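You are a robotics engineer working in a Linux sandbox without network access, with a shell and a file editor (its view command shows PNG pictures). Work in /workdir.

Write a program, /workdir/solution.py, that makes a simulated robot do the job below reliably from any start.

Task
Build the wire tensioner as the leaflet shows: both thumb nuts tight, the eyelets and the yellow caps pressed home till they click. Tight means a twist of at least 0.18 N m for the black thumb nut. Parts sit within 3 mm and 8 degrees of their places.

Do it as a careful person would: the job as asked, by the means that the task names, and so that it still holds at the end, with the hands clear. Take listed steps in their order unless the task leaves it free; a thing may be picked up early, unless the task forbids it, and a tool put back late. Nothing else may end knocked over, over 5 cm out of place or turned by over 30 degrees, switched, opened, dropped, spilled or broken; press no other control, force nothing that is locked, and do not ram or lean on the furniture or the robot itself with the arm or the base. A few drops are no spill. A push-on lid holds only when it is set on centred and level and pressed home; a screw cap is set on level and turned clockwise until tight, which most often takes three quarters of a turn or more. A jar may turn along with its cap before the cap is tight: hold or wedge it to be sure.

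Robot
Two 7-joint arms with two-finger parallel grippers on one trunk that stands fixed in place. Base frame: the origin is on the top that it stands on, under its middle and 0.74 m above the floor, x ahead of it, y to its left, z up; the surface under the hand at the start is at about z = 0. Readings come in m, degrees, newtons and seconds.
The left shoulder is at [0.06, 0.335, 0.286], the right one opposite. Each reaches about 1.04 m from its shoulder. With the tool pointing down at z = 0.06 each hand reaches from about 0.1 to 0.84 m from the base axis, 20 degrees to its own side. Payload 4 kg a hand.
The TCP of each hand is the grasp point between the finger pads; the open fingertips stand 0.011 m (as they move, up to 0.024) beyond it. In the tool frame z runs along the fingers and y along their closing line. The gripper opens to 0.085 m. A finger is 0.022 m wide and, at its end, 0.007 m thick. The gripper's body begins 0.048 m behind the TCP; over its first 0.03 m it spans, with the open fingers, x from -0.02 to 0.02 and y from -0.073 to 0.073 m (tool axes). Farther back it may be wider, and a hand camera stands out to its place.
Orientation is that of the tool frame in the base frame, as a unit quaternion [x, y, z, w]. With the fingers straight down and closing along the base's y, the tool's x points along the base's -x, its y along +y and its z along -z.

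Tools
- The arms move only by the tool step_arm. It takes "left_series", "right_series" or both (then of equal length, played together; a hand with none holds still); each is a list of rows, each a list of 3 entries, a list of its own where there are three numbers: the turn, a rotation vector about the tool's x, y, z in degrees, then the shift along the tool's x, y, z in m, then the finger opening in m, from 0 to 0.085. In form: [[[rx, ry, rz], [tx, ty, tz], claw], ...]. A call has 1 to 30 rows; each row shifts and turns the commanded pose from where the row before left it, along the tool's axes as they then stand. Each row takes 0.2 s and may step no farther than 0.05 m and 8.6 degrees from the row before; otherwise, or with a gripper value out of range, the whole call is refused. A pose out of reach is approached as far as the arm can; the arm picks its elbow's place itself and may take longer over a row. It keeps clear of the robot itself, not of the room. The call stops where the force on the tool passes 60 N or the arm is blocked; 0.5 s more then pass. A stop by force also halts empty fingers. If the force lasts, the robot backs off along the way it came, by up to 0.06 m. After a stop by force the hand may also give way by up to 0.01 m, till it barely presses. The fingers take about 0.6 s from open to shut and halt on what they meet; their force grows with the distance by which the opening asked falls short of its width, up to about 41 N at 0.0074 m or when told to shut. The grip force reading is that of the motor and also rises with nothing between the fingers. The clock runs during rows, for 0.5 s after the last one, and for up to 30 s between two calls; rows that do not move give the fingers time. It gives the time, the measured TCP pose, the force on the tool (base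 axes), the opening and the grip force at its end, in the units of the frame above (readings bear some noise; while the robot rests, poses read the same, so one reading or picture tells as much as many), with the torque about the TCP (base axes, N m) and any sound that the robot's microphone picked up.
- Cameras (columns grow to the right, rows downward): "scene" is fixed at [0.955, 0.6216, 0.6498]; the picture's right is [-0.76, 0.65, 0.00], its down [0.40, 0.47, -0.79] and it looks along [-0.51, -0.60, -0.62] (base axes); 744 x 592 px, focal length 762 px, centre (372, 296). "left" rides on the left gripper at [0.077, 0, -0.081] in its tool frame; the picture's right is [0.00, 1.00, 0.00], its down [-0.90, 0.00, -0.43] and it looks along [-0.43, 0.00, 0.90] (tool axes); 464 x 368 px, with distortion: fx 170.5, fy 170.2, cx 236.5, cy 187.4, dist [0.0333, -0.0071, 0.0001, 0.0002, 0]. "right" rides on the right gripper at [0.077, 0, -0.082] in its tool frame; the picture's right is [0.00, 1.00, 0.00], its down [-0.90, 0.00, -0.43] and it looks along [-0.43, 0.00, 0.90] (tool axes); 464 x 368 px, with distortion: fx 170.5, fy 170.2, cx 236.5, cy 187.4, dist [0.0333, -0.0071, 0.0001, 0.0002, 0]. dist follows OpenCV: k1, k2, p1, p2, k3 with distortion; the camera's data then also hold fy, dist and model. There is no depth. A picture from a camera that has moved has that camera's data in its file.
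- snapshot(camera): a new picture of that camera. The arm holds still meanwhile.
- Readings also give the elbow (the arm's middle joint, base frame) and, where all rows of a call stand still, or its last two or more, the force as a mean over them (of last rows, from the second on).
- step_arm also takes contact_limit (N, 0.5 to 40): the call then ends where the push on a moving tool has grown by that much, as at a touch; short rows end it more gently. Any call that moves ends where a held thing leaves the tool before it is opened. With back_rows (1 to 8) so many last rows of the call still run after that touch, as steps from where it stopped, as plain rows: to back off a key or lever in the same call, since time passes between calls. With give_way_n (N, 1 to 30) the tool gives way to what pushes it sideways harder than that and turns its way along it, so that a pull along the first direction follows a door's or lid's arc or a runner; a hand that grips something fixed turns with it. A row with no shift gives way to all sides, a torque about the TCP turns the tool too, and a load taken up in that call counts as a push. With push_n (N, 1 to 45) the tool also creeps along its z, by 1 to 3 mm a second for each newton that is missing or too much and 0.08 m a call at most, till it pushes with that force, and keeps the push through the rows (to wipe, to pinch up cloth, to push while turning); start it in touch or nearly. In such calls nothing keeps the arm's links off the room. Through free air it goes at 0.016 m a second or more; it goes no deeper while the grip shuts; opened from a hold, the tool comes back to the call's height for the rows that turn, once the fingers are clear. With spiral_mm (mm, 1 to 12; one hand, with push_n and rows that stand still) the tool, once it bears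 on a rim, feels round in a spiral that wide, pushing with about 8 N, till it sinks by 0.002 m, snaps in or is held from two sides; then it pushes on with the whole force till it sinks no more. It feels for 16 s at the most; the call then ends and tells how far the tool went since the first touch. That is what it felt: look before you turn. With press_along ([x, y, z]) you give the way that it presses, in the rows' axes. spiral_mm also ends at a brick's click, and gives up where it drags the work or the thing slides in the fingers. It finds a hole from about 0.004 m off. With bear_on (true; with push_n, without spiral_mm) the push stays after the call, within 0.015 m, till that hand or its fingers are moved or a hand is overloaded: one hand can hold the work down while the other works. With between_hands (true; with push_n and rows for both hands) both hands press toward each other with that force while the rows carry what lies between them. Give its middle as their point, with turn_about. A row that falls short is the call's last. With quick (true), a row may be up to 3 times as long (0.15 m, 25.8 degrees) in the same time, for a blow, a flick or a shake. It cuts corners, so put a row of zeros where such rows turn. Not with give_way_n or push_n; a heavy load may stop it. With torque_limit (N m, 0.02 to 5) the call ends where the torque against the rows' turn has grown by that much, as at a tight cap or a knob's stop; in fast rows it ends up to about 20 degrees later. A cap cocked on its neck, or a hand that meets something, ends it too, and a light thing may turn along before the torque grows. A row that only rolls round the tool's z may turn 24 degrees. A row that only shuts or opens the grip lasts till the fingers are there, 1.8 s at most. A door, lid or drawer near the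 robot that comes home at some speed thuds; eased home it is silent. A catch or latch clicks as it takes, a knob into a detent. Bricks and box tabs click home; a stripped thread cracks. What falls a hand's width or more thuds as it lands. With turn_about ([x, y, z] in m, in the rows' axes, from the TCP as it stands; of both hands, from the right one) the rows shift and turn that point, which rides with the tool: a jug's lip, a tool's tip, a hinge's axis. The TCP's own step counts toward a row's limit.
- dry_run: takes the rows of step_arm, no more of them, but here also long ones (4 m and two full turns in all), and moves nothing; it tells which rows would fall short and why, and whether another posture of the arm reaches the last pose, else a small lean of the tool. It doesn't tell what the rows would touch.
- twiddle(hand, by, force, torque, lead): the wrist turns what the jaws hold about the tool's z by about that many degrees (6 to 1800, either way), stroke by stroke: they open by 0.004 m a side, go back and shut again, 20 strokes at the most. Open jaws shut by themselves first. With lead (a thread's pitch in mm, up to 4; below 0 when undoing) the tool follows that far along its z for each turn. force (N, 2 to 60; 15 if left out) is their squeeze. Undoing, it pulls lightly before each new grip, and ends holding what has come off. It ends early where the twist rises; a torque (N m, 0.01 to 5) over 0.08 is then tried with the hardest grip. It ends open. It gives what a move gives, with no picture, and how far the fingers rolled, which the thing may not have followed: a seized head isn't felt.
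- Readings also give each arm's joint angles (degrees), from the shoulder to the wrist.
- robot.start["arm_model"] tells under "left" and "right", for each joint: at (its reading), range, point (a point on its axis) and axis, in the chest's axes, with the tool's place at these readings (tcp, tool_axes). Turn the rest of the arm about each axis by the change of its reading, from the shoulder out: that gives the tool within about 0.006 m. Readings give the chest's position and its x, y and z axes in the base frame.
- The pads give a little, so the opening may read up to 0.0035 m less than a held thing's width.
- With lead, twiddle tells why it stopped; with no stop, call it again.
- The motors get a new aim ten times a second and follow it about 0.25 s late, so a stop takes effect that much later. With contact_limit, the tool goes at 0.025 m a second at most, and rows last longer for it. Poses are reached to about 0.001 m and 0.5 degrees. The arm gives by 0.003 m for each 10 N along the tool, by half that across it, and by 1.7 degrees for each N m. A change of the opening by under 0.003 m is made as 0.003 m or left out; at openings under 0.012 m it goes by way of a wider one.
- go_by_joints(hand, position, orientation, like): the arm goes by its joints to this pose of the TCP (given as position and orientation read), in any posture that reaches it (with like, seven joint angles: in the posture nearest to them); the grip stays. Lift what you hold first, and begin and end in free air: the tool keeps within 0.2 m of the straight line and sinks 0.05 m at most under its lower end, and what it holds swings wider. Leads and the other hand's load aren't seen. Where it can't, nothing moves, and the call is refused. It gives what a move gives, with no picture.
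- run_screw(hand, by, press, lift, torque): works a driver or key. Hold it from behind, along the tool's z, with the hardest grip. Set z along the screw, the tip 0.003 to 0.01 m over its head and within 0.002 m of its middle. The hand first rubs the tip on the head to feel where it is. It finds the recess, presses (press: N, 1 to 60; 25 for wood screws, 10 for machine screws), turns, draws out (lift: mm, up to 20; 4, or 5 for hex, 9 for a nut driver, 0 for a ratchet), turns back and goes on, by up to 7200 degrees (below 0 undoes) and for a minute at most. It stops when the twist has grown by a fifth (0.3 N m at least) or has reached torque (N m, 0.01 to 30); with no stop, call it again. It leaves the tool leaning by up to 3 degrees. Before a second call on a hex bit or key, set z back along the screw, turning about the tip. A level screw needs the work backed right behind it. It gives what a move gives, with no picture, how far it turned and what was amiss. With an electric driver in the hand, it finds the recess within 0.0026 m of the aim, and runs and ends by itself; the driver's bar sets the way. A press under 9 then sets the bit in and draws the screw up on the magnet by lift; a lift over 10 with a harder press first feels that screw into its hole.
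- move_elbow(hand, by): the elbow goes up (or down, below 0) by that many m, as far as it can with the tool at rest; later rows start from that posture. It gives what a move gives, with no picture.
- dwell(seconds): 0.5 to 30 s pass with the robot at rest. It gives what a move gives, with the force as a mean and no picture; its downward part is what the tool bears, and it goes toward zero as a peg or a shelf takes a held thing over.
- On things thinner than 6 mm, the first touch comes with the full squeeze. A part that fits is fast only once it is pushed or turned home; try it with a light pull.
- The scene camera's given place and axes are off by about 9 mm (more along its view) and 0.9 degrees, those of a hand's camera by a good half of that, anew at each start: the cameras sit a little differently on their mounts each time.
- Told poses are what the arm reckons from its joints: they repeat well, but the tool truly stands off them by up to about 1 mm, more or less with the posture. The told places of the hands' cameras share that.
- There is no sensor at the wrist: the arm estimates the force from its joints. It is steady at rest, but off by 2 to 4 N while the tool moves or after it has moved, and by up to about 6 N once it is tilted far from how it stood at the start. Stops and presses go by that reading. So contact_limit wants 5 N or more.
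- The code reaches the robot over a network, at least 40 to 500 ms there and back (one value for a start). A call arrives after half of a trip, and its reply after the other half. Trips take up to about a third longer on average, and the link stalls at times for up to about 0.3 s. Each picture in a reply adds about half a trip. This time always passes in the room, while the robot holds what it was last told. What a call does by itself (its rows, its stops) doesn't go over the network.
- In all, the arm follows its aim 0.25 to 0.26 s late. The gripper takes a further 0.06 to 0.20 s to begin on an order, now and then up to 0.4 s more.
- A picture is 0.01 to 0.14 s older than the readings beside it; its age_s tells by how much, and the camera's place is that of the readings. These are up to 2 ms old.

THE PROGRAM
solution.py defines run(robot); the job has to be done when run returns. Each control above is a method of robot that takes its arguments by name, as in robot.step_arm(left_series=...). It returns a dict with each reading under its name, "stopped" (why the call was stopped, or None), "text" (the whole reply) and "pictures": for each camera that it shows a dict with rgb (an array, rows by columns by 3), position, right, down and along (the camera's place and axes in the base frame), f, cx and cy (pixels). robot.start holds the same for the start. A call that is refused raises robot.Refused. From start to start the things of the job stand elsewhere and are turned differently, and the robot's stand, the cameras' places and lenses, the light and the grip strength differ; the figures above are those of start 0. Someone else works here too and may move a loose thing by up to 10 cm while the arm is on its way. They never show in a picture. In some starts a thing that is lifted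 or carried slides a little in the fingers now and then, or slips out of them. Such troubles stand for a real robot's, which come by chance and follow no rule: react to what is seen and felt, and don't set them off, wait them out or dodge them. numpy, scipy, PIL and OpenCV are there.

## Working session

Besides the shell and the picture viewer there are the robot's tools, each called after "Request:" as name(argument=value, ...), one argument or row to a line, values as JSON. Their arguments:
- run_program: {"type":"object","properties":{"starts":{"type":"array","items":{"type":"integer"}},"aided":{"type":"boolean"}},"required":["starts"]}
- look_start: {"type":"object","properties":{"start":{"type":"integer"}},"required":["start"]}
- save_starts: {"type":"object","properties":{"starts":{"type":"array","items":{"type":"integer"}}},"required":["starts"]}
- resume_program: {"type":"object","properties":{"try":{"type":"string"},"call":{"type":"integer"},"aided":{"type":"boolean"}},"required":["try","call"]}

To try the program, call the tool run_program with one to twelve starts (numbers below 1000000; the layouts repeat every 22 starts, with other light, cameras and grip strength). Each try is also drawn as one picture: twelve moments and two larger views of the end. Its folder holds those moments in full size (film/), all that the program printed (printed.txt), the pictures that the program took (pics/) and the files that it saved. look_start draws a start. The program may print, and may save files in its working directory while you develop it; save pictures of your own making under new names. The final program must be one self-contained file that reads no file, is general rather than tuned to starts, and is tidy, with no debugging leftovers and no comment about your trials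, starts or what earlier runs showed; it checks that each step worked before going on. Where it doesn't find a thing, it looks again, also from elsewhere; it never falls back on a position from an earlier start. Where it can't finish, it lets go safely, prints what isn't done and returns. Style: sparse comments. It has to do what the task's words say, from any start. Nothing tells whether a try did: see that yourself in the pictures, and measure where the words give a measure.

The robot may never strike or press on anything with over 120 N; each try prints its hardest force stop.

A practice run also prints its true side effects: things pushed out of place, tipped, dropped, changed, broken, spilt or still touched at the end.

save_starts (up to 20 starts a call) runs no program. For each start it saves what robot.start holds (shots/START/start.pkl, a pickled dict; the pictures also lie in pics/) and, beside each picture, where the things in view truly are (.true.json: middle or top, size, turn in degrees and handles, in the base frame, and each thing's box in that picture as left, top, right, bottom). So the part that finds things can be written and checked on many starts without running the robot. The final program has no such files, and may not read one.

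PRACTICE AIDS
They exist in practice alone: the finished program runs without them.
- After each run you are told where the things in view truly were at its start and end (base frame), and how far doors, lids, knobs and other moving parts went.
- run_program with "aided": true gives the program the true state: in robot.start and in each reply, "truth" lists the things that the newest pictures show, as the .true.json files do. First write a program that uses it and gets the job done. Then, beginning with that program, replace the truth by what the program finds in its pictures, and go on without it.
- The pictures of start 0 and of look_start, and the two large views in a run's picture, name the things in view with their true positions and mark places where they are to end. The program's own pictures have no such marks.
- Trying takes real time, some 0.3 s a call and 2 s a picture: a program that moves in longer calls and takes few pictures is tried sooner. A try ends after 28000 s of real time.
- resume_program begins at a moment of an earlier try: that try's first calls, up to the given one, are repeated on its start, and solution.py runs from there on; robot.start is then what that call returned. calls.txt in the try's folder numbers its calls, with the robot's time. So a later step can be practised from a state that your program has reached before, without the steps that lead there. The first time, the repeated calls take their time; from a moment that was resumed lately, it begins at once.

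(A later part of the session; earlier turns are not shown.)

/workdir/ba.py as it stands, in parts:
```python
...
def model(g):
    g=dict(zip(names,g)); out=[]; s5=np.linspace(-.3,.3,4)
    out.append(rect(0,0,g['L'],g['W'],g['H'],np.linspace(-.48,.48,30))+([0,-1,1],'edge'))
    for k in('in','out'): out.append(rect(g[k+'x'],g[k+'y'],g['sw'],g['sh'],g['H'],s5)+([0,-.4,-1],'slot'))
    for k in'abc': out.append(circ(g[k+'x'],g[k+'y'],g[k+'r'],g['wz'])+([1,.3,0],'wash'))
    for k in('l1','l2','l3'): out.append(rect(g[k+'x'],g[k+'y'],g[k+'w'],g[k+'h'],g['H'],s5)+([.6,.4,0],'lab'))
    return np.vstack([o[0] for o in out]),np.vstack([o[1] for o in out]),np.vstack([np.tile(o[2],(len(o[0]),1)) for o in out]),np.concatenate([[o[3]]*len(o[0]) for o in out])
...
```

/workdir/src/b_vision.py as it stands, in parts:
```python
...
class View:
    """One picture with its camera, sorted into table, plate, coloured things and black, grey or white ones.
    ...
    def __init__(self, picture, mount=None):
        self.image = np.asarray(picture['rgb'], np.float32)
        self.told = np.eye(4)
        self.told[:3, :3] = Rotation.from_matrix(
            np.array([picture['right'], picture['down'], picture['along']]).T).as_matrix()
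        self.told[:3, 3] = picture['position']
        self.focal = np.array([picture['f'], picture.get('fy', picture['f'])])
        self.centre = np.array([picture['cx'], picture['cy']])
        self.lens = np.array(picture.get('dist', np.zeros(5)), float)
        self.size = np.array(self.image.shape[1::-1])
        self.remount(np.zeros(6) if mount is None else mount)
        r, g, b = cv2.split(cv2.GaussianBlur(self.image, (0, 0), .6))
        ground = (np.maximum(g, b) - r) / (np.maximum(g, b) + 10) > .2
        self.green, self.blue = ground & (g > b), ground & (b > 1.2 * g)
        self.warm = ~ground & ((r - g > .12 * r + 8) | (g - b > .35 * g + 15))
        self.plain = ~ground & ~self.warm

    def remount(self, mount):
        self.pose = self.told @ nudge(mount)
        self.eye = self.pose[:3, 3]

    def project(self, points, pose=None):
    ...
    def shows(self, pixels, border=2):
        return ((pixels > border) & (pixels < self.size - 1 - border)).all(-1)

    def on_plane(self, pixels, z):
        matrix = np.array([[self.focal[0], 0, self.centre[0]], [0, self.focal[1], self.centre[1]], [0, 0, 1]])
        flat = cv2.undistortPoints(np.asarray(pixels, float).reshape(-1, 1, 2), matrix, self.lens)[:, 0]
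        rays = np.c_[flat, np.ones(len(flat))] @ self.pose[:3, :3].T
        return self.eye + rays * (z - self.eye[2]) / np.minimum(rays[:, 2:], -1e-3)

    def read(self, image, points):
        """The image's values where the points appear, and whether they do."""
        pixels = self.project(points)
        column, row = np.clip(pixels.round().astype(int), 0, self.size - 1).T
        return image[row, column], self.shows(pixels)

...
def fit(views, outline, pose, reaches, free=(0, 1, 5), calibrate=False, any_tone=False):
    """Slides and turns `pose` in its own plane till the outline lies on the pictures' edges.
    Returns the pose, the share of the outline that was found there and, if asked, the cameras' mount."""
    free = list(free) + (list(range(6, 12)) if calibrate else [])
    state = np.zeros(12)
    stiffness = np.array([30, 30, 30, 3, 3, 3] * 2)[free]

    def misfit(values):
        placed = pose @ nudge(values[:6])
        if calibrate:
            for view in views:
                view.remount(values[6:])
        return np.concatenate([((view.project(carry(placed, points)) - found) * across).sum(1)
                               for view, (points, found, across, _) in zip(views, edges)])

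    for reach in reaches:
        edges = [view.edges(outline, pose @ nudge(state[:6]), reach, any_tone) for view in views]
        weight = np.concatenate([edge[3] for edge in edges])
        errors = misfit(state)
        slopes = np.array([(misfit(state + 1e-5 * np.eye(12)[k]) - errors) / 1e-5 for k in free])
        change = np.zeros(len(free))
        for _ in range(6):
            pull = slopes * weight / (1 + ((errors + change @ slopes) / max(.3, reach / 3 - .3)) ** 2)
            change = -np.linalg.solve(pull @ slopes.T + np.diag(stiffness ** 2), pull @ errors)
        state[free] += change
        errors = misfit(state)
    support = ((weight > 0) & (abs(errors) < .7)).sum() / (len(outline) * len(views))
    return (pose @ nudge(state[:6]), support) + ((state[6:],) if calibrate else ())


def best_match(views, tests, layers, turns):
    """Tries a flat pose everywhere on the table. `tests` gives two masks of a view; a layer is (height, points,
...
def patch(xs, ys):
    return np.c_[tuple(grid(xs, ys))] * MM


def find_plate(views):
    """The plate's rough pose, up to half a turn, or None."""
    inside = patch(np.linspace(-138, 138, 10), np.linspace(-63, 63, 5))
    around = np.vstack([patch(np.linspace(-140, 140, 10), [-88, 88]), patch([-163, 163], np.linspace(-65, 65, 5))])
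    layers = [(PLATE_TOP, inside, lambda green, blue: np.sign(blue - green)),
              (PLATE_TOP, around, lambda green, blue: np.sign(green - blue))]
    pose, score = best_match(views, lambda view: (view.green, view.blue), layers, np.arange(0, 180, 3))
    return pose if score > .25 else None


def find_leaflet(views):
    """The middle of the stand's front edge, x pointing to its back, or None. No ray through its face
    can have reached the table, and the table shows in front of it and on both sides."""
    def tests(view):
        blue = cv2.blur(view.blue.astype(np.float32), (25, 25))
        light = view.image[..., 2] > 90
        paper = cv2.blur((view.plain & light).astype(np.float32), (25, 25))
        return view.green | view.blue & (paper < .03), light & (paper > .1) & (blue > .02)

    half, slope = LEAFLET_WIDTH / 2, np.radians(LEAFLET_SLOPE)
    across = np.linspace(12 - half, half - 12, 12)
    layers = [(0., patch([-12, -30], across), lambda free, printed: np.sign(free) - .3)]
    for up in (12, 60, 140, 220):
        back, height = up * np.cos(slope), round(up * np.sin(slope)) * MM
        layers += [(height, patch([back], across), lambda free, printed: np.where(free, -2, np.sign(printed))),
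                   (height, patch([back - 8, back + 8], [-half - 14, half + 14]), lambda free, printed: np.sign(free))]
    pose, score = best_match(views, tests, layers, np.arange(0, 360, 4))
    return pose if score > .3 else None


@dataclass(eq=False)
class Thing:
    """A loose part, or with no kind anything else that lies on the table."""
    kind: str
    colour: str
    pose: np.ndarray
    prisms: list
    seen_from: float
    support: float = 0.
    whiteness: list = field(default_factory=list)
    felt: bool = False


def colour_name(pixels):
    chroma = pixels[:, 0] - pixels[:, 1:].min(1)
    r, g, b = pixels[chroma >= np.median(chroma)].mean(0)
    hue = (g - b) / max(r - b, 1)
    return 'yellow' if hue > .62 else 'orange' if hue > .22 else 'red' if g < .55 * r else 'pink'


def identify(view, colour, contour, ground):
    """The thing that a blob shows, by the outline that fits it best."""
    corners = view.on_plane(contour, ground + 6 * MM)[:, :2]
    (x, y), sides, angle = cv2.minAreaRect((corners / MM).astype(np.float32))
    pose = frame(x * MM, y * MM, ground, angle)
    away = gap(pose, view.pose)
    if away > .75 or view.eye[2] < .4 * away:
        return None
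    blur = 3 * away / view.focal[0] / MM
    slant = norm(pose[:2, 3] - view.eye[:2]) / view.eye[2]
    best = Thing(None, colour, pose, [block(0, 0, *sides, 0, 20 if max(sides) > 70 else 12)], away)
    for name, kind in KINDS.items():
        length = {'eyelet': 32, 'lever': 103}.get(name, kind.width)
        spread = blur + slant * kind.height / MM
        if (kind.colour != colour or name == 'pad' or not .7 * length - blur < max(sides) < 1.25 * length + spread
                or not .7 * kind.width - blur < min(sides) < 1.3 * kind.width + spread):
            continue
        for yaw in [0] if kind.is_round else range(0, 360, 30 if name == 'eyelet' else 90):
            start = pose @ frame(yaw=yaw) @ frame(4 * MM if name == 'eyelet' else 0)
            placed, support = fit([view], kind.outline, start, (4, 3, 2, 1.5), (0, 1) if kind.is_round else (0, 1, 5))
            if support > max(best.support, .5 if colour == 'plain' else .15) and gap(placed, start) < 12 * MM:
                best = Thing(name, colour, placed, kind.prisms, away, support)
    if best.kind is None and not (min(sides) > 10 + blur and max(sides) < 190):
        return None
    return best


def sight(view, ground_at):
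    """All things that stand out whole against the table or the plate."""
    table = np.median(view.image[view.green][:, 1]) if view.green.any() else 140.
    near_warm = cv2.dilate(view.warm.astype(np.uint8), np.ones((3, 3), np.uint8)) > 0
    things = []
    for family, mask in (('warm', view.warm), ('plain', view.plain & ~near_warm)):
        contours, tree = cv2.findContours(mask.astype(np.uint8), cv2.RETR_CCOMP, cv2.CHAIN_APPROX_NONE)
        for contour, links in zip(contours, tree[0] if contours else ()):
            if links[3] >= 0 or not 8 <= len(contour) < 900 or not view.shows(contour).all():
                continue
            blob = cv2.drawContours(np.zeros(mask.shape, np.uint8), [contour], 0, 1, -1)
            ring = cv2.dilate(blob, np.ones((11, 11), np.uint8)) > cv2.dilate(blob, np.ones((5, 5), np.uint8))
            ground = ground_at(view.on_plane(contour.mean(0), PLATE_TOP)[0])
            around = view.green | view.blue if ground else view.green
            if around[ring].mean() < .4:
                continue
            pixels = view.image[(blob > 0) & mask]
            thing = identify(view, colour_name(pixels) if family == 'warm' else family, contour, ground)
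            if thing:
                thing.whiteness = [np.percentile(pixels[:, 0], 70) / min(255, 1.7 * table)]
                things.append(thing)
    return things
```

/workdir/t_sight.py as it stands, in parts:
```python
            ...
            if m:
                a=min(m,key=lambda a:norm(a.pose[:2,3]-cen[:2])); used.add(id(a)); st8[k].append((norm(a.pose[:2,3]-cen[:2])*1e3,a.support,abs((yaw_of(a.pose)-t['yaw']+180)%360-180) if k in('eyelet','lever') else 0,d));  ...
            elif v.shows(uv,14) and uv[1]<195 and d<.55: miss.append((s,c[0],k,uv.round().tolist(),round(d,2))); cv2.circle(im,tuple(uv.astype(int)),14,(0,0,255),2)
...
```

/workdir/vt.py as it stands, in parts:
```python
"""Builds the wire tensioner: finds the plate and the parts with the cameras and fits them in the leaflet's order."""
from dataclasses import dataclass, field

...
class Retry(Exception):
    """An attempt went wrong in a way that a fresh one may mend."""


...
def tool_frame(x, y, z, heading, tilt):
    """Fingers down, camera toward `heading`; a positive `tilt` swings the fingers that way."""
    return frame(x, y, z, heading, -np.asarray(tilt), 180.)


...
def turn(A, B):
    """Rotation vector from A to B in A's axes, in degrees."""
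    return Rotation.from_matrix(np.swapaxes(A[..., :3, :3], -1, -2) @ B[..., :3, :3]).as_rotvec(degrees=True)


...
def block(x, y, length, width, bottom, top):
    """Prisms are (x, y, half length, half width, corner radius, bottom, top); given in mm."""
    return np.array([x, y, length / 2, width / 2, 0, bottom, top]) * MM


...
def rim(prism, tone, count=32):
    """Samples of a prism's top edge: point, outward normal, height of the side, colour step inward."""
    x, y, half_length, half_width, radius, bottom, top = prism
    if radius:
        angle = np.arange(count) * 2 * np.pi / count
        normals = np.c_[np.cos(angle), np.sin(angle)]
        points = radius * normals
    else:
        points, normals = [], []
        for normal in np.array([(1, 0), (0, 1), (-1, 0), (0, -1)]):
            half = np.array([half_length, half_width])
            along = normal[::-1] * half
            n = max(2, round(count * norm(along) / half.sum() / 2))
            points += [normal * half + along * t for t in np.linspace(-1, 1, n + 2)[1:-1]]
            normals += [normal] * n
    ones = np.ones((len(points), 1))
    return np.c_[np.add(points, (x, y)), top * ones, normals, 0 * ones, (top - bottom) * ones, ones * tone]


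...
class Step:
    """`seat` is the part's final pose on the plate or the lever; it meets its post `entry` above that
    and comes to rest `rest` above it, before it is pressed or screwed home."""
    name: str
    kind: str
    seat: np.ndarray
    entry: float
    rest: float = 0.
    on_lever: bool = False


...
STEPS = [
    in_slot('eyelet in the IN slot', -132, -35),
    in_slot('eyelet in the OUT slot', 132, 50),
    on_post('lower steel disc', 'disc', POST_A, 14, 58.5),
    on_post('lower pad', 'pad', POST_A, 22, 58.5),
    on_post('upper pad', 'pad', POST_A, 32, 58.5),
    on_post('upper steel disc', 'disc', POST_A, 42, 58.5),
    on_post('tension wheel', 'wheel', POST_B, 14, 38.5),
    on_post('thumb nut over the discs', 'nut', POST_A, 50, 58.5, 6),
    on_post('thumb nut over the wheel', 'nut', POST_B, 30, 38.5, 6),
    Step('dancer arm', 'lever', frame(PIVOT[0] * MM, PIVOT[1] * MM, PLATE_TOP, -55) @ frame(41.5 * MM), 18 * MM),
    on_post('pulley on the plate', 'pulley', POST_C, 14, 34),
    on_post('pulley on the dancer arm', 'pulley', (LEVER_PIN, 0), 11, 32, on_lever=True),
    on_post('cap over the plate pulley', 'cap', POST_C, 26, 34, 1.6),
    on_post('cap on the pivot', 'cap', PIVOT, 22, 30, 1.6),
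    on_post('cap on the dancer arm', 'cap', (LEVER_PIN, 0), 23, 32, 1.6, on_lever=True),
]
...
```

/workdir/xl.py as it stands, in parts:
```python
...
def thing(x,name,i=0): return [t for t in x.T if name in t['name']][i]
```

```bash
cd /workdir; cat > src/a_geometry.py <<'EOF'
"""Builds the wire tensioner: finds the plate and the parts with the cameras and fits them in the leaflet's order."""
from dataclasses import dataclass, field

import cv2
import numpy as np
from numpy.linalg import inv, norm
from scipy.spatial.transform import Rotation

MM = 1e-3
cv2.setNumThreads(1)


class Retry(Exception):
    """An attempt went wrong in a way that a fresh one may mend."""


# ---------------------------------------------------------------- frames and solids

def frame(x=0., y=0., z=0., yaw=0., pitch=0., roll=0.):
    x, y, z, yaw, pitch, roll = np.broadcast_arrays(x, y, z, yaw, pitch, roll)
    angles = np.stack([yaw, pitch, roll], -1).reshape(-1, 3)
    T = np.tile(np.eye(4), x.shape + (1, 1))
    T[..., :3, :3] = Rotation.from_euler('ZYX', angles, degrees=True).as_matrix().reshape(x.shape + (3, 3))
    T[..., :3, 3] = np.stack([x, y, z], -1)
    return T


def frame_from(position, axes):
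    T = frame(*position)
    T[:3, :3] = Rotation.from_matrix(np.transpose(axes)).as_matrix()
    return T


def tool_frame(x, y, z, heading, tilt):
    """Fingers down, camera toward `heading`; a positive `tilt` swings the fingers that way."""
    return frame(x, y, z, heading, -np.asarray(tilt), 180.)


def nudge(twist):
    T = np.eye(4)
    T[:3, :3], T[:3, 3] = cv2.Rodrigues(np.asarray(twist[3:], float))[0], twist[:3]
    return T


def raised(T, dz):
    T = T.copy()
    T[..., 2, 3] += dz
    return T


def carry(T, points):
    return points @ np.swapaxes(T[..., :3, :3], -1, -2) + T[..., None, :3, 3]


def turn(A, B):
    """Rotation vector from A to B in A's axes, in degrees."""
    return Rotation.from_matrix(np.swapaxes(A[..., :3, :3], -1, -2) @ B[..., :3, :3]).as_rotvec(degrees=True)


def gap(A, B):
    return norm(A[..., :3, 3] - B[..., :3, 3], axis=-1)


def yaw_of(T):
    return np.degrees(np.arctan2(T[..., 1, 0], T[..., 0, 0]))


def grid(*axes):
    return [a.ravel() for a in np.meshgrid(*axes)]


def block(x, y, length, width, bottom, top):
    """Prisms are (x, y, half length, half width, corner radius, bottom, top); given in mm."""
    return np.array([x, y, length / 2, width / 2, 0, bottom, top]) * MM


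def cylinder(x, y, radius, bottom, top):
    return np.array([x, y, 0, 0, radius, bottom, top]) * MM


def distance(prism, points):
    x, y, half_length, half_width, radius, bottom, top = prism.astype(points.dtype)
    a, b = abs(points[..., 0] - x) - half_length, abs(points[..., 1] - y) - half_width
    side = np.sqrt(np.maximum(a, 0) ** 2 + np.maximum(b, 0) ** 2) + np.minimum(np.maximum(a, b), 0) - radius
    end = np.maximum(bottom - points[..., 2], points[..., 2] - top)
    return np.sqrt(np.maximum(side, 0) ** 2 + np.maximum(end, 0) ** 2) + np.minimum(np.maximum(side, end), 0)


def distance_to(solids, points):
    """Distance of each point from the nearest of the solids, each (pose, prisms, margin)."""
    flat = points.reshape(-1, 3).astype(np.float32)
    nearest = np.ones(len(flat), np.float32)
    for pose, prisms, margin in solids:
        local = np.asfortranarray(carry(inv(pose).astype(np.float32), flat))
        for prism in prisms:
            nearest = np.minimum(nearest, distance(prism, local) - np.float32(margin))
    return nearest.reshape(points.shape[:-1])


def rim(prism, tone, count=32):
    """Samples of a prism's top edge: point, outward normal, height of the side, colour step inward."""
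    x, y, half_length, half_width, radius, bottom, top = prism
    if radius:
        angle = np.arange(count) * 2 * np.pi / count
        normals = np.c_[np.cos(angle), np.sin(angle)]
        points = radius * normals
    else:
        points, normals = [], []
        for normal in np.array([(1, 0), (0, 1), (-1, 0), (0, -1)]):
            half = np.array([half_length, half_width])
            along = normal[::-1] * half
            n = max(2, round(count * norm(along) / half.sum() / 2))
            points += [normal * half + along * t for t in np.linspace(-1, 1, n + 2)[1:-1]]
            normals += [normal] * n
    ones = np.ones((len(points), 1))
    return np.c_[np.add(points, (x, y)), top * ones, normals, 0 * ones, (top - bottom) * ones, ones * tone]


def ring(x, y, radius, height, tone, count=32):
    return rim(cylinder(x, y, radius, height, height), tone, count)


def silhouette(prisms, tone, count=32):
    edges = []
    for prism in prisms:
        edge = rim(prism, tone, count)
        beside = edge[:, :3] + (edge[:, 3:6] - (0, 0, 1)) * .3 * MM
        edges.append(edge[np.all([distance(other, beside) > 0 for other in prisms], axis=0)])
    return np.vstack(edges)


# ---------------------------------------------------------------- grips

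def tip_length(opening):
    """How far the fingertips stand beyond the TCP."""
    return np.sqrt(.057 ** 2 - (opening / 2 - .006) ** 2) - .033


@dataclass
class Grip:
    """The tool's pose in a part's frame, and the width between the fingers there."""
    pose: np.ndarray
    width: float
    penalty: float

    @property
    def opening(self):
        return self.width + 13 * MM


def grips(width, tilts=(0,), headings=(0,), x=0., floor=1.7, penalty=0.):
    """Grips round the upright line through `x`, the pads' lowest corner at `floor`; given in mm."""
    found = []
    for heading, tilt in zip(*grid(headings, tilts)):
        sine, cosine = np.sin(np.radians(tilt)), np.cos(np.radians(tilt))
        tips = frame(x * MM, yaw=heading) @ tool_frame(13 * MM * sine * cosine, 0, (floor + 11 * abs(sine)) * MM, 0, tilt)
        found.append(Grip(tips @ frame(z=-tip_length(width * MM)), width * MM, penalty + (tilt / 50) ** 2))
    return found


# ---------------------------------------------------------------- the parts (mm), each lying on z = 0

ON_GROUND, LIGHT, STEEL, DARK = (1, -.7, -.3), (1, 0, 0), (1, -.4, -.2), (-.7, -.3, 0)
BLUE_ON_GREEN, WHITE_ON_BLUE, WHITE_ON_RED = (0, -1, 1), (.6, .4, 0), (0, .5, .5)
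TILTS = (-30, -15, 0, 15, 25, 35, 45, 55)


@dataclass
class Kind:
    """`turns` leave the part looking the same; it is fitted in a `fitting` grip and may be moved in a `moving` one."""
    colour: str
    length: float
    width: float
    prisms: list
    outline: np.ndarray
    turns: np.ndarray
    fitting: list
    moving: list

    @property
    def height(self):
        return self.prisms[0][6]

    @property
    def is_round(self):
        return self.length == self.width


def round_kind(colour, diameter, height, tone, floor=1.7):
    return Kind(colour, diameter, diameter, [cylinder(0, 0, diameter / 2, 0, height)],
                ring(0, 0, diameter / 2, height, tone), frame(yaw=np.arange(0, 360, 15)),
                grips(diameter, floor=floor), grips(diameter, TILTS, floor=floor))


def eyelet_kind():
    prisms = [block(-4, 0, 32, 22, .5, 12.5), block(16, 0, 8, 11, 4, 9)]
    outline = np.vstack([silhouette(prisms[:1], ON_GROUND), silhouette(prisms, ON_GROUND, 10)[-6:],
                         ring(-10, 0, 7, 13, WHITE_ON_RED, 16)])
    # The fingers point toward the tongue, so that a quarter turn brings it down with the hand still above the plate.
    fitting = (grips(22, (45, 50, 55, 58), x=-4, penalty=-1.) + grips(22, (-30, -35, -40), [180], x=-6))
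    moving = (grips(22, TILTS, (0, 180), x=-4) + grips(40, TILTS, (90, 270), penalty=.5)
              + grips(22, (0, 15), (0, 180), x=-4, floor=9, penalty=2.5))
    return Kind('red', 32, 22, prisms, outline, frame(z=np.array([0, 13 * MM]), roll=[0, 180]), fitting, moving)


def lever_kind():
    body = [block(1, 0, 85, 16, 0, 8), cylinder(-41.5, 0, 10, 0, 10), cylinder(LEVER_PIN, 0, 8, 0, 11)]
    outline = np.vstack([silhouette(body, ON_GROUND, 28), ring(-41.5, 0, 3.5, 10, DARK, 12),
                         ring(-11.5, 0, 3.2, 8, DARK, 12)])
    moving = [grip for x in (-17, 0, 20) for grip in grips(16, TILTS, (0, 180), x=x, penalty=abs(x) / 100)]
    moving += grips(6, TILTS, range(0, 360, 30), x=LEVER_PIN, floor=13.5, penalty=2.)
    return Kind('orange', 103, 16, body + [cylinder(LEVER_PIN, 0, 3, 0, 32)], outline, frame()[None],
                grips(16, headings=(0, 180), x=-18), moving)


LEVER_PIN = 43.5
KINDS = {
    'eyelet': eyelet_kind(),
    'disc': round_kind('plain', 36, 8, STEEL),
    'pad': round_kind('plain', 36, 10, LIGHT, floor=2.5),
    'wheel': round_kind('plain', 56, 16, LIGHT),
    'nut': round_kind('plain', 26, 16, ON_GROUND),
    'lever': lever_kind(),
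    'pulley': round_kind('pink', 32, 12, LIGHT),
    'cap': round_kind('yellow', 16, 14, LIGHT),
}
LOOKALIKE = {'disc': 'pad', 'pad': 'disc'}

PLATE_TOP = 12 * MM
POST_A, POST_B, POST_C, PIVOT, STOP_PIN = (-75, -35), (-12, 30), (30, -42), (62, 45), (79.2, 20.4)
PLATE = [block(0, 0, 300, 150, 0, 12), cylinder(*POST_A, 3, 0, 58.5), cylinder(*POST_B, 5, 0, 38.5),
         cylinder(*POST_C, 3, 0, 34), cylinder(*PIVOT, 3, 0, 30), cylinder(*STOP_PIN, 2.5, 0, 20)]
LABELS = [block(-95, 58, 85, 14.3, 12, 12), block(-132, -60, 16.3, 10.6, 12, 12), block(108, 66, 22.6, 10.6, 12, 12)]
PLATE_OUTLINE = np.vstack([rim(PLATE[0], BLUE_ON_GREEN, 120)]
                          + [rim(label, WHITE_ON_BLUE, n) for label, n in zip(LABELS, (36, 12, 12))])

LEAFLET_WIDTH, LEAFLET_DEPTH, LEAFLET_FACE, LEAFLET_SLOPE = 420, 193, 323, 55


@dataclass(eq=False)
class Step:
    """`seat` is the part's final pose on the plate or the lever; it meets its post `entry` above that
    and comes to rest `rest` above it, before it is pressed or screwed home."""
    name: str
    kind: str
    seat: np.ndarray
    entry: float
    rest: float = 0.
    on_lever: bool = False


def on_post(name, kind, post, bottom, tip, rest=0., on_lever=False):
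    return Step(name, kind, frame(post[0] * MM, post[1] * MM, bottom * MM), (tip - bottom) * MM, rest * MM, on_lever)


def in_slot(name, x, y):
    return Step(name, 'eyelet', frame((x - 6.5) * MM, y * MM, 23 * MM, pitch=90), 9 * MM, 4 * MM)


LEVER_SEAT = frame(PIVOT[0] * MM, PIVOT[1] * MM, PLATE_TOP, -55) @ frame(41.5 * MM)
STEPS = [
    in_slot('eyelet in the IN slot', -132, -35),
    in_slot('eyelet in the OUT slot', 132, 50),
    on_post('lower steel disc', 'disc', POST_A, 14, 58.5),
    on_post('lower pad', 'pad', POST_A, 22, 58.5),
    on_post('upper pad', 'pad', POST_A, 32, 58.5),
    on_post('upper steel disc', 'disc', POST_A, 42, 58.5),
    on_post('tension wheel', 'wheel', POST_B, 14, 38.5),
    on_post('thumb nut over the discs', 'nut', POST_A, 50, 58.5, 6),
    on_post('thumb nut over the wheel', 'nut', POST_B, 30, 38.5, 6),
    Step('dancer arm', 'lever', LEVER_SEAT, 18 * MM),
    on_post('pulley on the plate', 'pulley', POST_C, 14, 34),
    on_post('pulley on the dancer arm', 'pulley', (LEVER_PIN, 0), 11, 32, on_lever=True),
    on_post('cap over the plate pulley', 'cap', POST_C, 26, 34, 1.6),
    on_post('cap on the pivot', 'cap', PIVOT, 22, 30, 1.6),
    on_post('cap on the dancer arm', 'cap', (LEVER_PIN, 0), 23, 32, 1.6, on_lever=True),
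]

EOF
python - <<'EOF'
import re
s=open('/workdir/src/b_vision.py').read()
s=s.replace("""        self.told = np.eye(4)
        self.told[:3, :3] = Rotation.from_matrix(
            np.array([picture['right'], picture['down'], picture['along']]).T).as_matrix()
        self.told[:3, 3] = picture['position']
""","""        self.told = frame_from(picture['position'], [picture['right'], picture['down'], picture['along']])
""")
s=s.replace("""        self.warm = ~ground & ((r - g > .12 * r + 8) | (g - b > .35 * g + 15))
""","""        self.warm = ~ground & ((r - g > .12 * r + 8) | (g - b > .35 * g + 15) | (r - g > 18) & (b > g + 4))
""")
a=s.index('def identify'); b=s.index('def sight')
s=s[:a]+'''def identify(view, colour, whiteness, contour, ground):
    """The thing that a blob shows, by the outline that fits it best."""
    corners = view.on_plane(contour, ground + 6 * MM)[:, :2]
    (x, y), sides, angle = cv2.minAreaRect((corners / MM).astype(np.float32))
    pose = frame(x * MM, y * MM, ground, angle)
    away = gap(pose, view.pose)
    if away > .75 or view.eye[2] < .4 * away:
        return None
    blur = 3 * away / view.focal[0] / MM
    slant = norm(pose[:2, 3] - view.eye[:2]) / view.eye[2]
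    best = Thing(None, colour, pose, [block(0, 0, *sides, 0, 22 if max(sides) > 70 else 14)], away, whiteness)
    for name, kind in KINDS.items():
        spread = blur + slant * kind.height / MM
        if (kind.colour != colour or name == 'pad' or colour == 'plain' and (name == 'nut') != (whiteness < .38)
                or not .7 * kind.length - blur < max(sides) < 1.25 * kind.length + spread
                or not .7 * kind.width - blur < min(sides) < 1.3 * kind.width + spread):
            continue
        for yaw in [0] if kind.is_round else range(0, 360, 30 if name == 'eyelet' else 90):
            start = pose @ frame(yaw=yaw) @ frame(4 * MM if name == 'eyelet' else 0)
            placed, support = fit([view], kind.outline, start, (4, 3, 2, 1.5), (0, 1) if kind.is_round else (0, 1, 5))
            if support > max(best.support, .5 if colour == 'plain' else .15) and gap(placed, start) < 12 * MM:
                best = Thing(name, colour, placed, kind.prisms, away, whiteness, support)
    if best.kind is None and not (min(sides) > 10 + blur and max(sides) < 190):
        return None
    return best


'''+s[b:]
s=s.replace("""            thing = identify(view, colour_name(pixels) if family == 'warm' else family, contour, ground)
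            if thing:
                thing.whiteness = [np.percentile(pixels[:, 0], 70) / min(255, 1.7 * table)]
                things.append(thing)
    return things
""","""            whiteness = np.percentile(pixels[:, 0], 70) / min(255, 1.7 * table)
            colour = colour_name(pixels) if family == 'warm' else family
            things.append(identify(view, colour, whiteness, contour, ground))
    return [thing for thing in things if thing]
""")
s=s.replace("""    seen_from: float
    support: float = 0.
    whiteness: list = field(default_factory=list)
    felt""","""    seen_from: float
    whiteness: float
    support: float = 0.
    felt""")
open('/workdir/src/b_vision.py','w').write(s)
EOF
sed -i 's/from dataclasses import dataclass, field/from dataclasses import dataclass/' src/a_geometry.py
sed -i 's/wh\[k\]+=a.whiteness/wh[k].append(a.whiteness)/' t_sight.py
cat src/a_geometry.py src/b_vision.py > vt.py; python t_sight.py
```

```text
time/view 0.09004126489162445
disc 98 err [ 4.5 11.7] sup [0.75 1.  ] yaw [0. 0. 0.] white [0.47 0.59 0.7  0.9  1.04]
pad 83 err [ 5.5 10. ] sup [0.62 1.  ] yaw [0. 0. 0.] white [0.93 1.   1.01 1.04 1.07]
pulley 86 err [ 6.1 14. ] sup [0.88 1.  ] yaw [0. 0. 0.] white [0.94 0.99 1.01 1.03 1.08]
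nut 100 err [ 5.4 13.1] sup [0.66 0.78] yaw [0. 0. 0.] white [0.19 0.21 0.23 0.26 0.3 ]
cap 146 err [ 6.5 12.3] sup [0.82 1.  ] yaw [0. 0. 0.] white [0.82 0.9  0.95 0.99 1.03]
wheel 48 err [ 5.8 13.4] sup [0.6 1. ] yaw [0. 0. 0.] white [0.64 0.72 0.76 0.81 0.89]
eyelet 98 err [ 6.3 13.2] sup [0.7  0.82] yaw [ 1.  3. 11.] white [0.79 0.84 0.87 0.9  0.96]
lever 24 err [ 6.8 10.7] sup [0.56 0.74] yaw [1. 1. 2.] white [0.86 0.89 0.94 0.98 1.  ]
miss [(5, 'l', 'wheel', [235.0, 23.0], np.float64(0.33)), (10, 'l', 'wheel', [81.0, 27.0], np.float64(0.4)), (11, 'r', 'pulley', [376.0, 20.0], np.float64(0.43)), (12, 'l', 'wheel', [291.0, 17.0], np.float64(0.34)), (24, 'l', 'nut', [198.0, 23.0], np.float64(0.39)), (24, 'r', 'disc', [449.0, 16.0], np.float64(0.45)), (28, 'r', 'pad', [448.0, 100.0], np.float64(0.54)), (28, 'r', 'lever', [90.0, 44.0], np.float64(0.44)), (34, 'r', 'disc', [435.0, 56.0], np.float64(0.46)), (37, 'r', 'disc', [449.0, 99.0], np.float64(0.52))]
fp [(2, 'l', 'disc', [0.83, 0.03], np.float64(0.75)), (23, 'r', 'disc', [0.48, -0.15], np.float64(0.75)), (23, 'r', 'disc', [0.46, -0.3], np.float64(0.66)), (32, 'l', 'pulley', [0.74, -0.13], np.float64(0.22)), (33, 'r', 'disc', [0.25, 0.1], np.float64(0.78)), (35, 'l', 'disc', [0.34, -0.31], np.float64(0.53)), (37, 'r', 'disc', [0.35, -0.09], np.float64(0.75))]
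```

```bash
cd /workdir; cat > src/c_arm.py <<'EOF'

# ---------------------------------------------------------------- the arms

class Chain:
    """An arm's joints (radians), from the robot's own description of them. Works on whole arrays of postures."""
    MIDDLE = np.radians([0, 45, 0, 80, 0, 0, 0])
    LEEWAY = np.radians([135, 70, 90, 61, 115, 110, 156])

    def __init__(self, model, chest):
        self.zero = np.radians(model['at'])
        self.limits = np.radians(model['range']).T
        self.points = carry(chest, np.array(model['point']))
        self.axes = np.array(model['axis']) @ chest[:3, :3].T
        self.axes /= norm(self.axes, axis=1, keepdims=True)
        self.crosses = np.array([np.cross(np.eye(3), axis) for axis in self.axes])
        self.tool = chest @ frame_from(model['tcp'], model['tool_axes'])
        self.shoulder = self.points[1]
        limbs = np.diff([*self.points[1::2], self.tool[:3, 3]], axis=0)
        self.lengths = norm(limbs, axis=1)
        self.signs = np.ones(7)
        self.signs[::2] = np.sign((self.axes[::2] * np.vstack([(0, 0, 1), limbs])).sum(1))
        self.flange = self.tool[:3, :3]
        for axis, angle in zip('zyzyzyz', self.zero * self.signs):
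            self.flange = Rotation.from_euler(axis, -angle).as_matrix() @ self.flange

    def forward(self, q):
        """The tool's pose, and each joint's point and axis."""
        T = np.tile(np.eye(4), (len(q), 1, 1))
        points, axes = np.empty((2, len(q), 7, 3))
        for i, cross in enumerate(self.crosses):
            angle = (q[:, i] - self.zero[i])[:, None, None]
            points[:, i], axes[:, i] = T[:, :3, :3] @ self.points[i] + T[:, :3, 3], T[:, :3, :3] @ self.axes[i]
            T[:, :3, :3] = T[:, :3, :3] @ (np.eye(3) + np.sin(angle) * cross + (1 - np.cos(angle)) * cross @ cross)
            T[:, :3, 3] = points[:, i] - T[:, :3, :3] @ self.points[i]
        return T @ self.tool, points, axes

    def settle(self, q, goals, rounds=4):
        """The least change of the postures that reaches the poses; NaN where it doesn't."""
        for _ in range(rounds):
            T, points, axes = self.forward(q)
            rotation = Rotation.from_matrix(goals[..., :3, :3] @ T[:, :3, :3].transpose(0, 2, 1)).as_rotvec()
            error = np.c_[goals[..., :3, 3] - T[:, :3, 3], rotation]
            slopes = np.dstack([np.cross(axes, T[:, None, :3, 3] - points), axes])
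            change = slopes @ np.linalg.solve(slopes.transpose(0, 2, 1) @ slopes + 1e-5 * np.eye(6), error[..., None])
            q = q + change[..., 0].clip(-.4, .4)
        return np.where(norm(error, axis=1, keepdims=True) < 3e-3, q, np.nan)

    def posture(self, goals):
        """The postures with the elbow up."""
        upper, fore, hand = self.lengths
        x, y, z = (goals[:, :3, 3] - hand * goals[:, :3, 2] - self.shoulder).T
        bend = np.arccos(np.clip((x * x + y * y + z * z - upper ** 2 - fore ** 2) / (2 * upper * fore), -1, .99))
        lean = np.arctan2(np.hypot(x, y), z) - np.arctan2(fore * np.sin(bend), upper + fore * np.cos(bend))
        swing = np.arctan2(y, x)
        forearm = Rotation.from_euler('ZY', np.c_[swing, lean + bend]).as_matrix()
        W = forearm.transpose(0, 2, 1) @ goals[:, :3, :3] @ self.flange.T
        side = np.where(W[:, 0, 2] < 0, -1, 1)
        wrist = np.c_[np.arctan2(side * W[:, 1, 2], side * W[:, 0, 2]), side * np.arccos(W[:, 2, 2].clip(-1, 1)),
                      np.arctan2(side * W[:, 2, 1], -side * W[:, 2, 0])]
        return self.settle(np.c_[swing, lean, 0 * swing, bend, wrist] * self.signs, goals)

    def strain(self, q):
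        """How awkward each posture is; infinite near a joint's end."""
        used = abs(q - self.MIDDLE) / self.LEEWAY
        strain = (used ** 4).sum(1) + .5 * used[:, 6] ** 2 + np.exp(-(q[:, 5] / .4) ** 2)
        return np.where((used < 1).all(1), strain, np.inf)

    def follow(self, q, poses):
        """The postures through which the robot takes the arm along the poses, or None where it can't."""
        trail = [q]
        for pose in poses:
            q = self.settle(q[None], pose, 3)[0]
            if not (abs(q) < np.maximum(self.limits[1] - .06, abs(trail[-1]) + .002)).all():
                return None
            trail.append(q)
        return np.array(trail[1:])

    def spheres(self, q, hand):
        """Centres and radii of spheres that cover the hand and the limbs."""
        T, points, _ = self.forward(q)
        shoulder, elbow, wrist = points[:, 1:2], points[:, 3:4], points[:, 5:6]
        upper, fore = np.linspace(.35, 1, 5)[:, None], np.linspace(.2, 1, 5)[:, None]
        centres = np.hstack([carry(T, hand[:, :3]), shoulder + upper * (elbow - shoulder), elbow + fore * (wrist - elbow)])
        return centres, np.r_[hand[:, 3], [.065] * 5, [.056] * 5]


def hand_spheres(opening):
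    """Rows of x, y, z and radius in the tool's frame."""
    half, tip = opening / 2 / MM, tip_length(opening) / MM
    side = ([(x, half + 3.5, tip - 3.5, 3.5) for x in (-8, 0, 8)]
            + [(x, half + 7, tip - z, 7) for x in (-5, 5) for z in (12, 22, 32)]
            + [(x, half + 15, tip - 46, 14) for x in (-7, 7)]
            + [(0, 32 + half / 2, -52, 22), (0, 50, -80, 25), (42, 20, -165, 38)])
    middle = [(0, 0, -68, 24), (-36, 0, -97, 27), (0, 0, -112, 44), (50, 0, -100, 24), (84, 0, -95, 28),
              (0, 0, -160, 51), (0, 0, -210, 51), (0, 0, -260, 51)]
    return np.vstack([side, np.multiply(side, (1, -1, 1, 1)), middle]) * MM


def line(start, goal, stride=40 * MM):
    rotation = turn(start, goal)
    count = int(np.ceil(max(gap(start, goal) / stride, norm(rotation) / 7.5, 1)))
    shift = start[:3, :3].T @ (goal[:3, 3] - start[:3, 3])
    return [start @ nudge(np.r_[shift, np.radians(rotation)] * k / count) for k in range(1, count + 1)]


@dataclass
class Load:
    """A part in the hand: its pose in the tool's frame, and how its edges showed when it was taken."""
    kind: str
    grip: Grip
    pose: np.ndarray
    opening: float
    edges: np.ndarray


class Arm:
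    def __init__(self, robot, side):
        self.robot, self.side = robot, side
        start = robot.start
        self.chain = Chain(start['arm_model'][side], frame_from(start['chest position'], start['chest axes']))
        self.mount = np.zeros(6)
        self.load = self.parking = None
        self.clicked = False
        self.read(start)
        self.claw = min(self.opening, .085)

    def read(self, reply):
        self.pose = frame_from(reply[self.side + '_position'],
                               Rotation.from_quat(reply[self.side + '_orientation']).as_matrix().T)
        self.joints = np.radians(reply[self.side + '_joint angles'])
        self.push, self.opening = reply[self.side + '_ft_force'][2], reply[self.side + '_opening']
        self.stopped = reply.get('stopped')
        heard = ' '.join(text for text in reply.get('text', '').splitlines() if text.startswith('heard'))
        if 'snap' in heard or 'pop' in heard:
            self.clicked = heard.rfind('snap') > heard.rfind('pop')

    def call(self, control, **arguments):
        try:
            reply = getattr(self.robot, control)(**arguments)
        except self.robot.Refused as refusal:
            raise Retry(f'{control} was refused: {refusal}') from None
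        self.read(reply)
        return reply

    def view(self):
        return View(self.call('snapshot', camera=self.side)['pictures'][self.side], self.mount)

    def rows(self, poses):
        """Rows from the measured pose on, so that each move also mends what the last one missed."""
        return [[turn(a, b).tolist(), (inv(a) @ b)[:3, 3].tolist(), self.claw] for a, b in zip([self.pose, *poses], poses)]

    def play(self, poses, **options):
        rows = self.rows(poses)
        for first in range(0, len(rows), 30):
            self.call('step_arm', **{self.side + '_series': rows[first:first + 30]}, **options)
            if self.stopped:
                break
        if self.load and self.opening < .6 * self.load.opening:
            raise Retry(f'the {self.load.kind} slipped out of the fingers')

    def allows(self, poses):
        rows = self.rows(poses[::-(len(poses) // 31 + 1)][::-1])
        return 'short' not in self.robot.dry_run(**{self.side + '_series': rows})['text']

    def is_at(self, goal):
        return gap(self.pose, goal) < 2.5 * MM and norm(turn(self.pose, goal)) < 1.5

    def move(self, goal):
        self.play(line(self.pose, goal))
        if self.stopped or not self.is_at(goal):
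            raise Retry(f'the {self.side} hand did not get there: {self.stopped or "out of reach"}')

    def feel(self, goal):
        """Goes slowly toward the goal, as far as the first touch."""
        self.play(line(self.pose, goal, 3 * MM), contact_limit=6)

    def search(self):
        """Feels round for a hole below."""
        self.play([self.pose] * 5, push_n=8, spiral_mm=3, press_along=(-self.pose[2, :3]).tolist())

    def press(self):
        """Pushes down till something clicks home, then eases off without pulling."""
        start, idle, asked = self.pose, self.push, 0.
        while not self.clicked and self.push - idle < 48 and asked < 24 * MM:
            self.play([raised(self.pose, -2 * MM)])
            if self.stopped:
                return
            asked += 2 * MM
        bend = asked - (start[2, 3] - self.pose[2, 3])
        self.play([raised(self.pose, max(bend - MM, 0))])

    def set_claw(self, claw):
        self.claw = claw
        self.play([self.pose])

    def let_go(self):
        opening, self.load = self.load.grip.opening, None
        self.set_claw(opening)

    def hand(self):
        """Spheres round the hand and what it holds."""
        if not self.load:
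            return hand_spheres(max(self.opening, self.claw))
        kind = KINDS[self.load.kind]
        points = kind.outline[::3, :3] * (1, 1, .5)
        radii = np.full(len(points), kind.height / 2 + 2 * MM)
        return np.vstack([hand_spheres(self.load.grip.width), np.c_[carry(self.load.pose, points), radii]])

    def lift_elbow(self):
        upright = self.chain.posture(self.pose[None])[0]
        elbows = self.chain.forward(np.array([self.joints, upright]))[1][:, 3]
        if norm(elbows[0] - elbows[1]) > .07:
            self.call('move_elbow', hand=self.side, by=.2)

    def unwind(self):
        """Takes the usual posture where the arm stands twisted round its shoulder."""
        upright = self.chain.posture(self.pose[None])[0]
        upright[6] = np.clip(upright[6] + 2 * np.pi * np.round((self.joints[6] - upright[6]) / 2 / np.pi), -2.7, 2.7)
        if np.isfinite(upright).all() and abs(self.joints - upright)[:6].max() > np.radians(70):
            goal = self.chain.forward(upright[None])[0][0]
            self.call('go_by_joints', hand=self.side, position=goal[:3, 3].tolist(), like=np.degrees(upright).tolist(),
                      orientation=Rotation.from_matrix(goal[:3, :3]).as_quat().tolist())

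    def path(self, postures):
        """Tool poses, a row apart, as the joints go straight from one posture to the next."""
        poses = []
        for a, b in zip(postures, postures[1:]):
            fine = self.chain.forward(np.linspace(a, b, 300))[0]
            fine[:, 2, 3] = np.maximum(fine[:, 2, 3], np.linspace(fine[0, 2, 3], fine[-1, 2, 3], 300))
            rows = np.cumsum(np.maximum(gap(fine[:-1], fine[1:]) / .04, norm(turn(fine[:-1], fine[1:]), axis=1) / 7))
            marks = np.linspace(0, rows[-1], int(rows[-1]) + 2)[1:]
            poses += list(fine[1:][np.searchsorted(rows, marks - 1e-9)])
        return poses

EOF
```

```text
(no output)
```

```bash
cd /workdir; python - <<'EOF'
s=open('src/c_arm.py').read()
s=s.replace("""        return [[turn(a, b).tolist(), (inv(a) @ b)[:3, 3].tolist(), self.claw] for a, b in zip([self.pose, *poses], poses)]
""","""        return [[turn(a, b).round(5).tolist(), (inv(a) @ b)[:3, 3].round(7).tolist(), self.claw]
                for a, b in zip([self.pose, *poses], poses)]
""")
s=s.replace("""    opening: float
    edges: np.ndarray
""","""    opening: float
    sighted: tuple = None
""").replace("and how its edges showed when it was taken","and where the camera saw it when it was taken")
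s=s.replace("""        self.claw = min(self.opening, .085)
""","""        self.claw = min(self.opening, .085)
        self.first_view = View(start['pictures'][side])
        self.camera = inv(self.pose) @ self.first_view.told
""")
s=s.replace("""        return centres, np.r_[hand[:, 3], [.065] * 5, [.056] * 5]
""","""        return centres, np.r_[hand[:, 3], [.065] * 5, [.056] * 5]

    def solids(self, q):
        T, points, _ = self.forward(q[None])
        solids = [(T[0], [cylinder(0, 0, 48, -360, -130), block(24, 0, 160, 150, -190, 25)], 20 * MM)]
        for start, (x, y, z), length in zip(points[0, 1::2], np.diff(points[0, 1::2], axis=0), self.lengths):
            limb = frame(*start, *np.degrees([np.arctan2(y, x), np.arctan2(np.hypot(x, y), z)]))
            solids.append((limb, [cylinder(0, 0, 55, -45, length / MM + 50)], 15 * MM))
        return solids
""")
s=s.replace("""            poses += list(fine[1:][np.searchsorted(rows, marks - 1e-9)])
        return poses
""","""            poses += poses[-1:] + list(fine[1:][np.searchsorted(rows, marks - 1e-9)])
        return poses
""")
open('src/c_arm.py','w').write(s)

s=open('src/b_vision.py').read()
s=s.replace("""    support = ((weight > 0) & (abs(errors) < .7)).sum() / (len(outline) * len(views))
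""","""    support = ((weight > 0) & (abs(errors) < .7)).sum() / max(len(weight), len(outline) / 2)
""")
s=s.replace('''def find_plate(views):
    """The plate's rough pose, up to half a turn, or None."""
    inside = patch(np.linspace(-138, 138, 10), np.linspace(-63, 63, 5))
    around = np.vstack([patch(np.linspace(-140, 140, 10), [-88, 88]), patch([-163, 163], np.linspace(-65, 65, 5))])
    layers = [(PLATE_TOP, inside, lambda green, blue: np.sign(blue - green)),
              (PLATE_TOP, around, lambda green, blue: np.sign(green - blue))]
    pose, score = best_match(views, lambda view: (view.green, view.blue), layers, np.arange(0, 180, 3))
    return pose if score > .25 else None
''','''ON_PLATE = patch(np.linspace(-138, 138, 10), np.linspace(-63, 63, 5))
OFF_PLATE = np.vstack([patch(np.linspace(-140, 140, 10), [-88, 88]), patch([-163, 163], np.linspace(-65, 65, 5))])


def find_plate(views):
    """The plate's rough pose, up to half a turn, or None."""
    layers = [(PLATE_TOP, ON_PLATE, lambda green, blue: np.sign(blue - green)),
              (PLATE_TOP, OFF_PLATE, lambda green, blue: np.sign(green - blue))]
    pose, score = best_match(views, lambda view: (view.green, view.blue), layers, np.arange(0, 180, 3))
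    return pose if score > .25 else None


def plate_has_left(view, plate):
    wrong = right = 0
    for points, own, other in ((ON_PLATE, view.blue, view.green), (OFF_PLATE, view.green, view.blue)):
        points = carry(plate, np.c_[points, np.full(len(points), PLATE_TOP)])
        values, seen = view.read(np.dstack([own, other]), points)
        counts = values[seen & (norm(points - view.eye, axis=1) < .45)].sum(0)
        right, wrong = right + counts[0], wrong + counts[1]
    return wrong > 3 + .06 * right
''')
s=s.replace("""    pose, score = best_match(views, tests, layers, np.arange(0, 360, 4))
    return pose if score > .3 else None
""","""    pose, score = best_match(views, tests, layers, np.arange(0, 360, 4))
    if score < .3:
        return None
    edge = rim(block(5, 0, 10, LEAFLET_WIDTH - 40, 0, 0), LIGHT, 60)
    near = [view for view in views if gap(view.pose, pose) < .7]
    return fit(near, edge[edge[:, 3] < 0], pose, (10, 6, 3, 2), (0, 5))[0] if near else pose
""")
s=s.replace("""            start = pose @ frame(yaw=yaw) @ frame(4 * MM if name == 'eyelet' else 0)
""","""            start = frame(*pose[:3, 3], yaw + angle * (not kind.is_round)) @ frame(4 * MM * (name == 'eyelet'))
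""")
open('src/b_vision.py','w').write(s)
EOF
cat > src/d_bench.py <<'EOF'

# ---------------------------------------------------------------- what is known of the table

ROBOT = [(frame(), [cylinder(0, 0, 48, 0, 110), block(-22, 0, 176, 60, 82, 108)], 6 * MM),
         (frame(-.015, 0, .1, pitch=-15.7), [cylinder(0, 0, 26, 0, 650)], 15 * MM),
         (frame(), [cylinder(60, 335, 47, 0, 300), cylinder(60, -335, 47, 0, 300)], 12 * MM)]


class Bench:
    def __init__(self):
        self.plate = self.leaflet = None
        self.lever = LEVER_SEAT
        self.things, self.fitted = [], []
        x, y = grid(np.arange(-.2, 1.08, .025), np.arange(-.7, .71, .025))
        self.cells = np.c_[x, y, 0 * x]
        self.unseen = np.ones(len(x))
        self.bare = np.zeros(len(x), bool)
        self.footholds = [(.06, .335), (.06, -.335)]

    def seat(self, step):
        base = self.plate @ self.lever if step.on_lever else self.plate
        return base @ (self.lever if step.kind == 'lever' else step.seat)

    def fixtures(self):
        """The robot's own body, the leaflet and the wall behind it."""
        if self.leaflet is None:
            return ROBOT
        face = self.leaflet @ frame(pitch=-LEAFLET_SLOPE)
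        wall = frame(*carry(self.leaflet, np.array([[LEAFLET_DEPTH * MM, 0, 0]]))[0], 90 * round(yaw_of(self.leaflet) / 90))
        return ROBOT + [(face, [block(LEAFLET_FACE / 2, 0, LEAFLET_FACE, LEAFLET_WIDTH + 40, -5, 0)], 12 * MM),
                        (self.leaflet, [block(LEAFLET_DEPTH / 2, 0, LEAFLET_DEPTH, LEAFLET_WIDTH + 40, 0, 4)], 8 * MM),
                        (wall, [block(1000, 0, 2000, 6000, -100, 3000)], 15 * MM)]

    def solids(self, without=None):
        solids = [(thing.pose, thing.prisms, MM + .008 * thing.seen_from) for thing in self.things if thing is not without]
        if self.plate is not None:
            solids += [(frame(*self.plate[:2, 3], 0, yaw_of(self.plate)), PLATE, .5 * MM)]
            solids += [(self.seat(step), KINDS[step.kind].prisms, 0) for step in self.fitted]
        return solids + self.fixtures()

    def ground_at(self, point):
        on_plate = self.plate is not None and distance_to([(self.plate, PLATE[:1], 0)], point) < 3 * MM
        return PLATE_TOP if on_plate else 0.

    def is_loose(self, thing, view):
        """Whether a sighting is neither of the plate's own nor of the robot's."""
        if distance_to(self.fixtures(), thing.pose[:3, 3]) < 0:
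            return False
        if thing.pose[2, 3] < PLATE_TOP / 2:
            return True
        middle = raised(thing.pose, thing.prisms[0][6] / 2)[:3, 3]
        ray = np.linspace(middle, view.eye, 120)
        return thing.kind is not None and all(
            distance_to([(self.seat(step), KINDS[step.kind].prisms, 0)], ray).min() > 2 * MM
            for step in self.fitted if KINDS[step.kind].colour == thing.colour)

    def note(self, view, held=None):
        """Brings the list of things up to date; returns those that the picture shows."""
        shown = []
        for new in sight(view, self.ground_at):
            if not self.is_loose(new, view) or held and new.colour == KINDS[held].colour:
                continue
            same = [old for old in self.things if old not in shown and old.covers(new)]
            if same:
                new = min(same, key=lambda old: gap(old.pose, new.pose)).merge(new)
            else:
                self.things.append(new)
            shown.append(new)

        def bare(points, size):
            empty = cv2.erode((view.green | view.blue).astype(np.uint8), np.ones((size, size), np.uint8))
            values, seen = view.read(empty, points)
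            near = norm(points - view.eye, axis=1) < min(.55, 1.9 * view.eye[2])
            return (values > 0) & seen & near, seen & near

        empty, seen = bare(self.cells, 11)
        self.unseen *= np.where(empty, 0, np.where(seen, .6, 1))
        self.bare |= empty
        if self.things:
            gone = bare(np.array([raised(thing.pose, 5 * MM)[:3, 3] for thing in self.things]), 7)[0]
            self.things = [thing for thing, left in zip(self.things, gone) if thing in shown or not left]
        self.sort_lookalikes()
        return shown

    def wanted(self, kind):
        return sum(step.kind == kind and step not in self.fitted for step in STEPS)

    def of_kind(self, kind):
        return [thing for thing in self.things if thing.kind == kind]

    def sort_lookalikes(self):
        """Steel looks darker than a pad from some side or other; the grip tells for sure."""
        unsure = sorted((thing for thing in self.things if thing.kind in LOOKALIKE and not thing.felt),
                        key=lambda thing: thing.whiteness)
        discs = self.wanted('disc') - sum(thing.felt for thing in self.of_kind('disc'))
        pads = self.wanted('pad') - sum(thing.felt for thing in self.of_kind('pad'))
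        for i, thing in enumerate(unsure):
            whole = len(unsure) >= discs + pads or min(discs, pads) <= 0
            thing.kind = 'disc' if (i < discs if whole else thing.whiteness < .9) else 'pad'
            thing.prisms = KINDS[thing.kind].prisms

    def lies_free(self, thing):
        feet = carry(thing.pose, KINDS[thing.kind].outline[:, :3] * (1, 1, 0))
        return thing.support > .55 and distance_to(self.solids(thing)[:-len(self.fixtures())], feet).min() > 0

    def free_spots(self, radius):
        """Places seen bare, with that much room, between things that are known to stand on the table."""
        cells = self.cells[self.bare]
        cells = cells[Delaunay(self.footholds).find_simplex(cells[:, :2]) >= 0]
        room = distance_to(self.solids(), cells + (0, 0, 5 * MM))
        return cells[room > min(radius, room.max() - 10 * MM)]

EOF
python - <<'EOF'
s=open('/workdir/src/b_vision.py').read()
s=s.replace("""    felt: bool = False
""","""    felt: bool = False

    def covers(self, other):
        inside = distance_to([(self.pose, self.prisms, 0)], raised(other.pose, 4 * MM)[:3, 3]) < 0
        return gap(self.pose, other.pose) < 16 * MM or inside and self.colour == other.colour

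    def merge(self, new):
        \"\"\"Keeps the better of two sightings.\"\"\"
        if (new.seen_from < max(1.15 * self.seen_from, .3) if new.kind or not self.kind
                else new.seen_from < min(.8 * self.seen_from, .25)) or new.kind and not self.kind:
            if not (self.felt and new.kind in LOOKALIKE):
                self.kind, self.prisms = new.kind, new.prisms
            self.colour, self.pose, self.seen_from, self.support = new.colour, new.pose, new.seen_from, new.support
        self.whiteness = min(self.whiteness, new.whiteness)
        return self
""")
open('/workdir/src/b_vision.py','w').write(s)
s=open('/workdir/src/a_geometry.py').read()
s=s.replace("from scipy.spatial.transform import Rotation","from scipy.spatial import Delaunay\nfrom scipy.spatial.transform import Rotation")
open('/workdir/src/a_geometry.py','w').write(s)
EOF
cat > src/e_job.py <<'EOF'

# ---------------------------------------------------------------- getting about

LIFT = 25 * MM


def approach(poses, lift):
    """Where the hand stops to look, where it starts straight down, and where it works."""
    return np.stack([raised(poses @ frame(z=-40 * MM), lift + 15 * MM), raised(poses, lift), poses])


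class Pilot:
    """Moves one arm at a time clear of everything known, the other one parked."""

    def __init__(self, robot, bench):
        self.bench = bench
        self.arms = [Arm(robot, side) for side in ('left', 'right')]
        self.shunned = []
        self.choose_parking()

    def other(self, arm):
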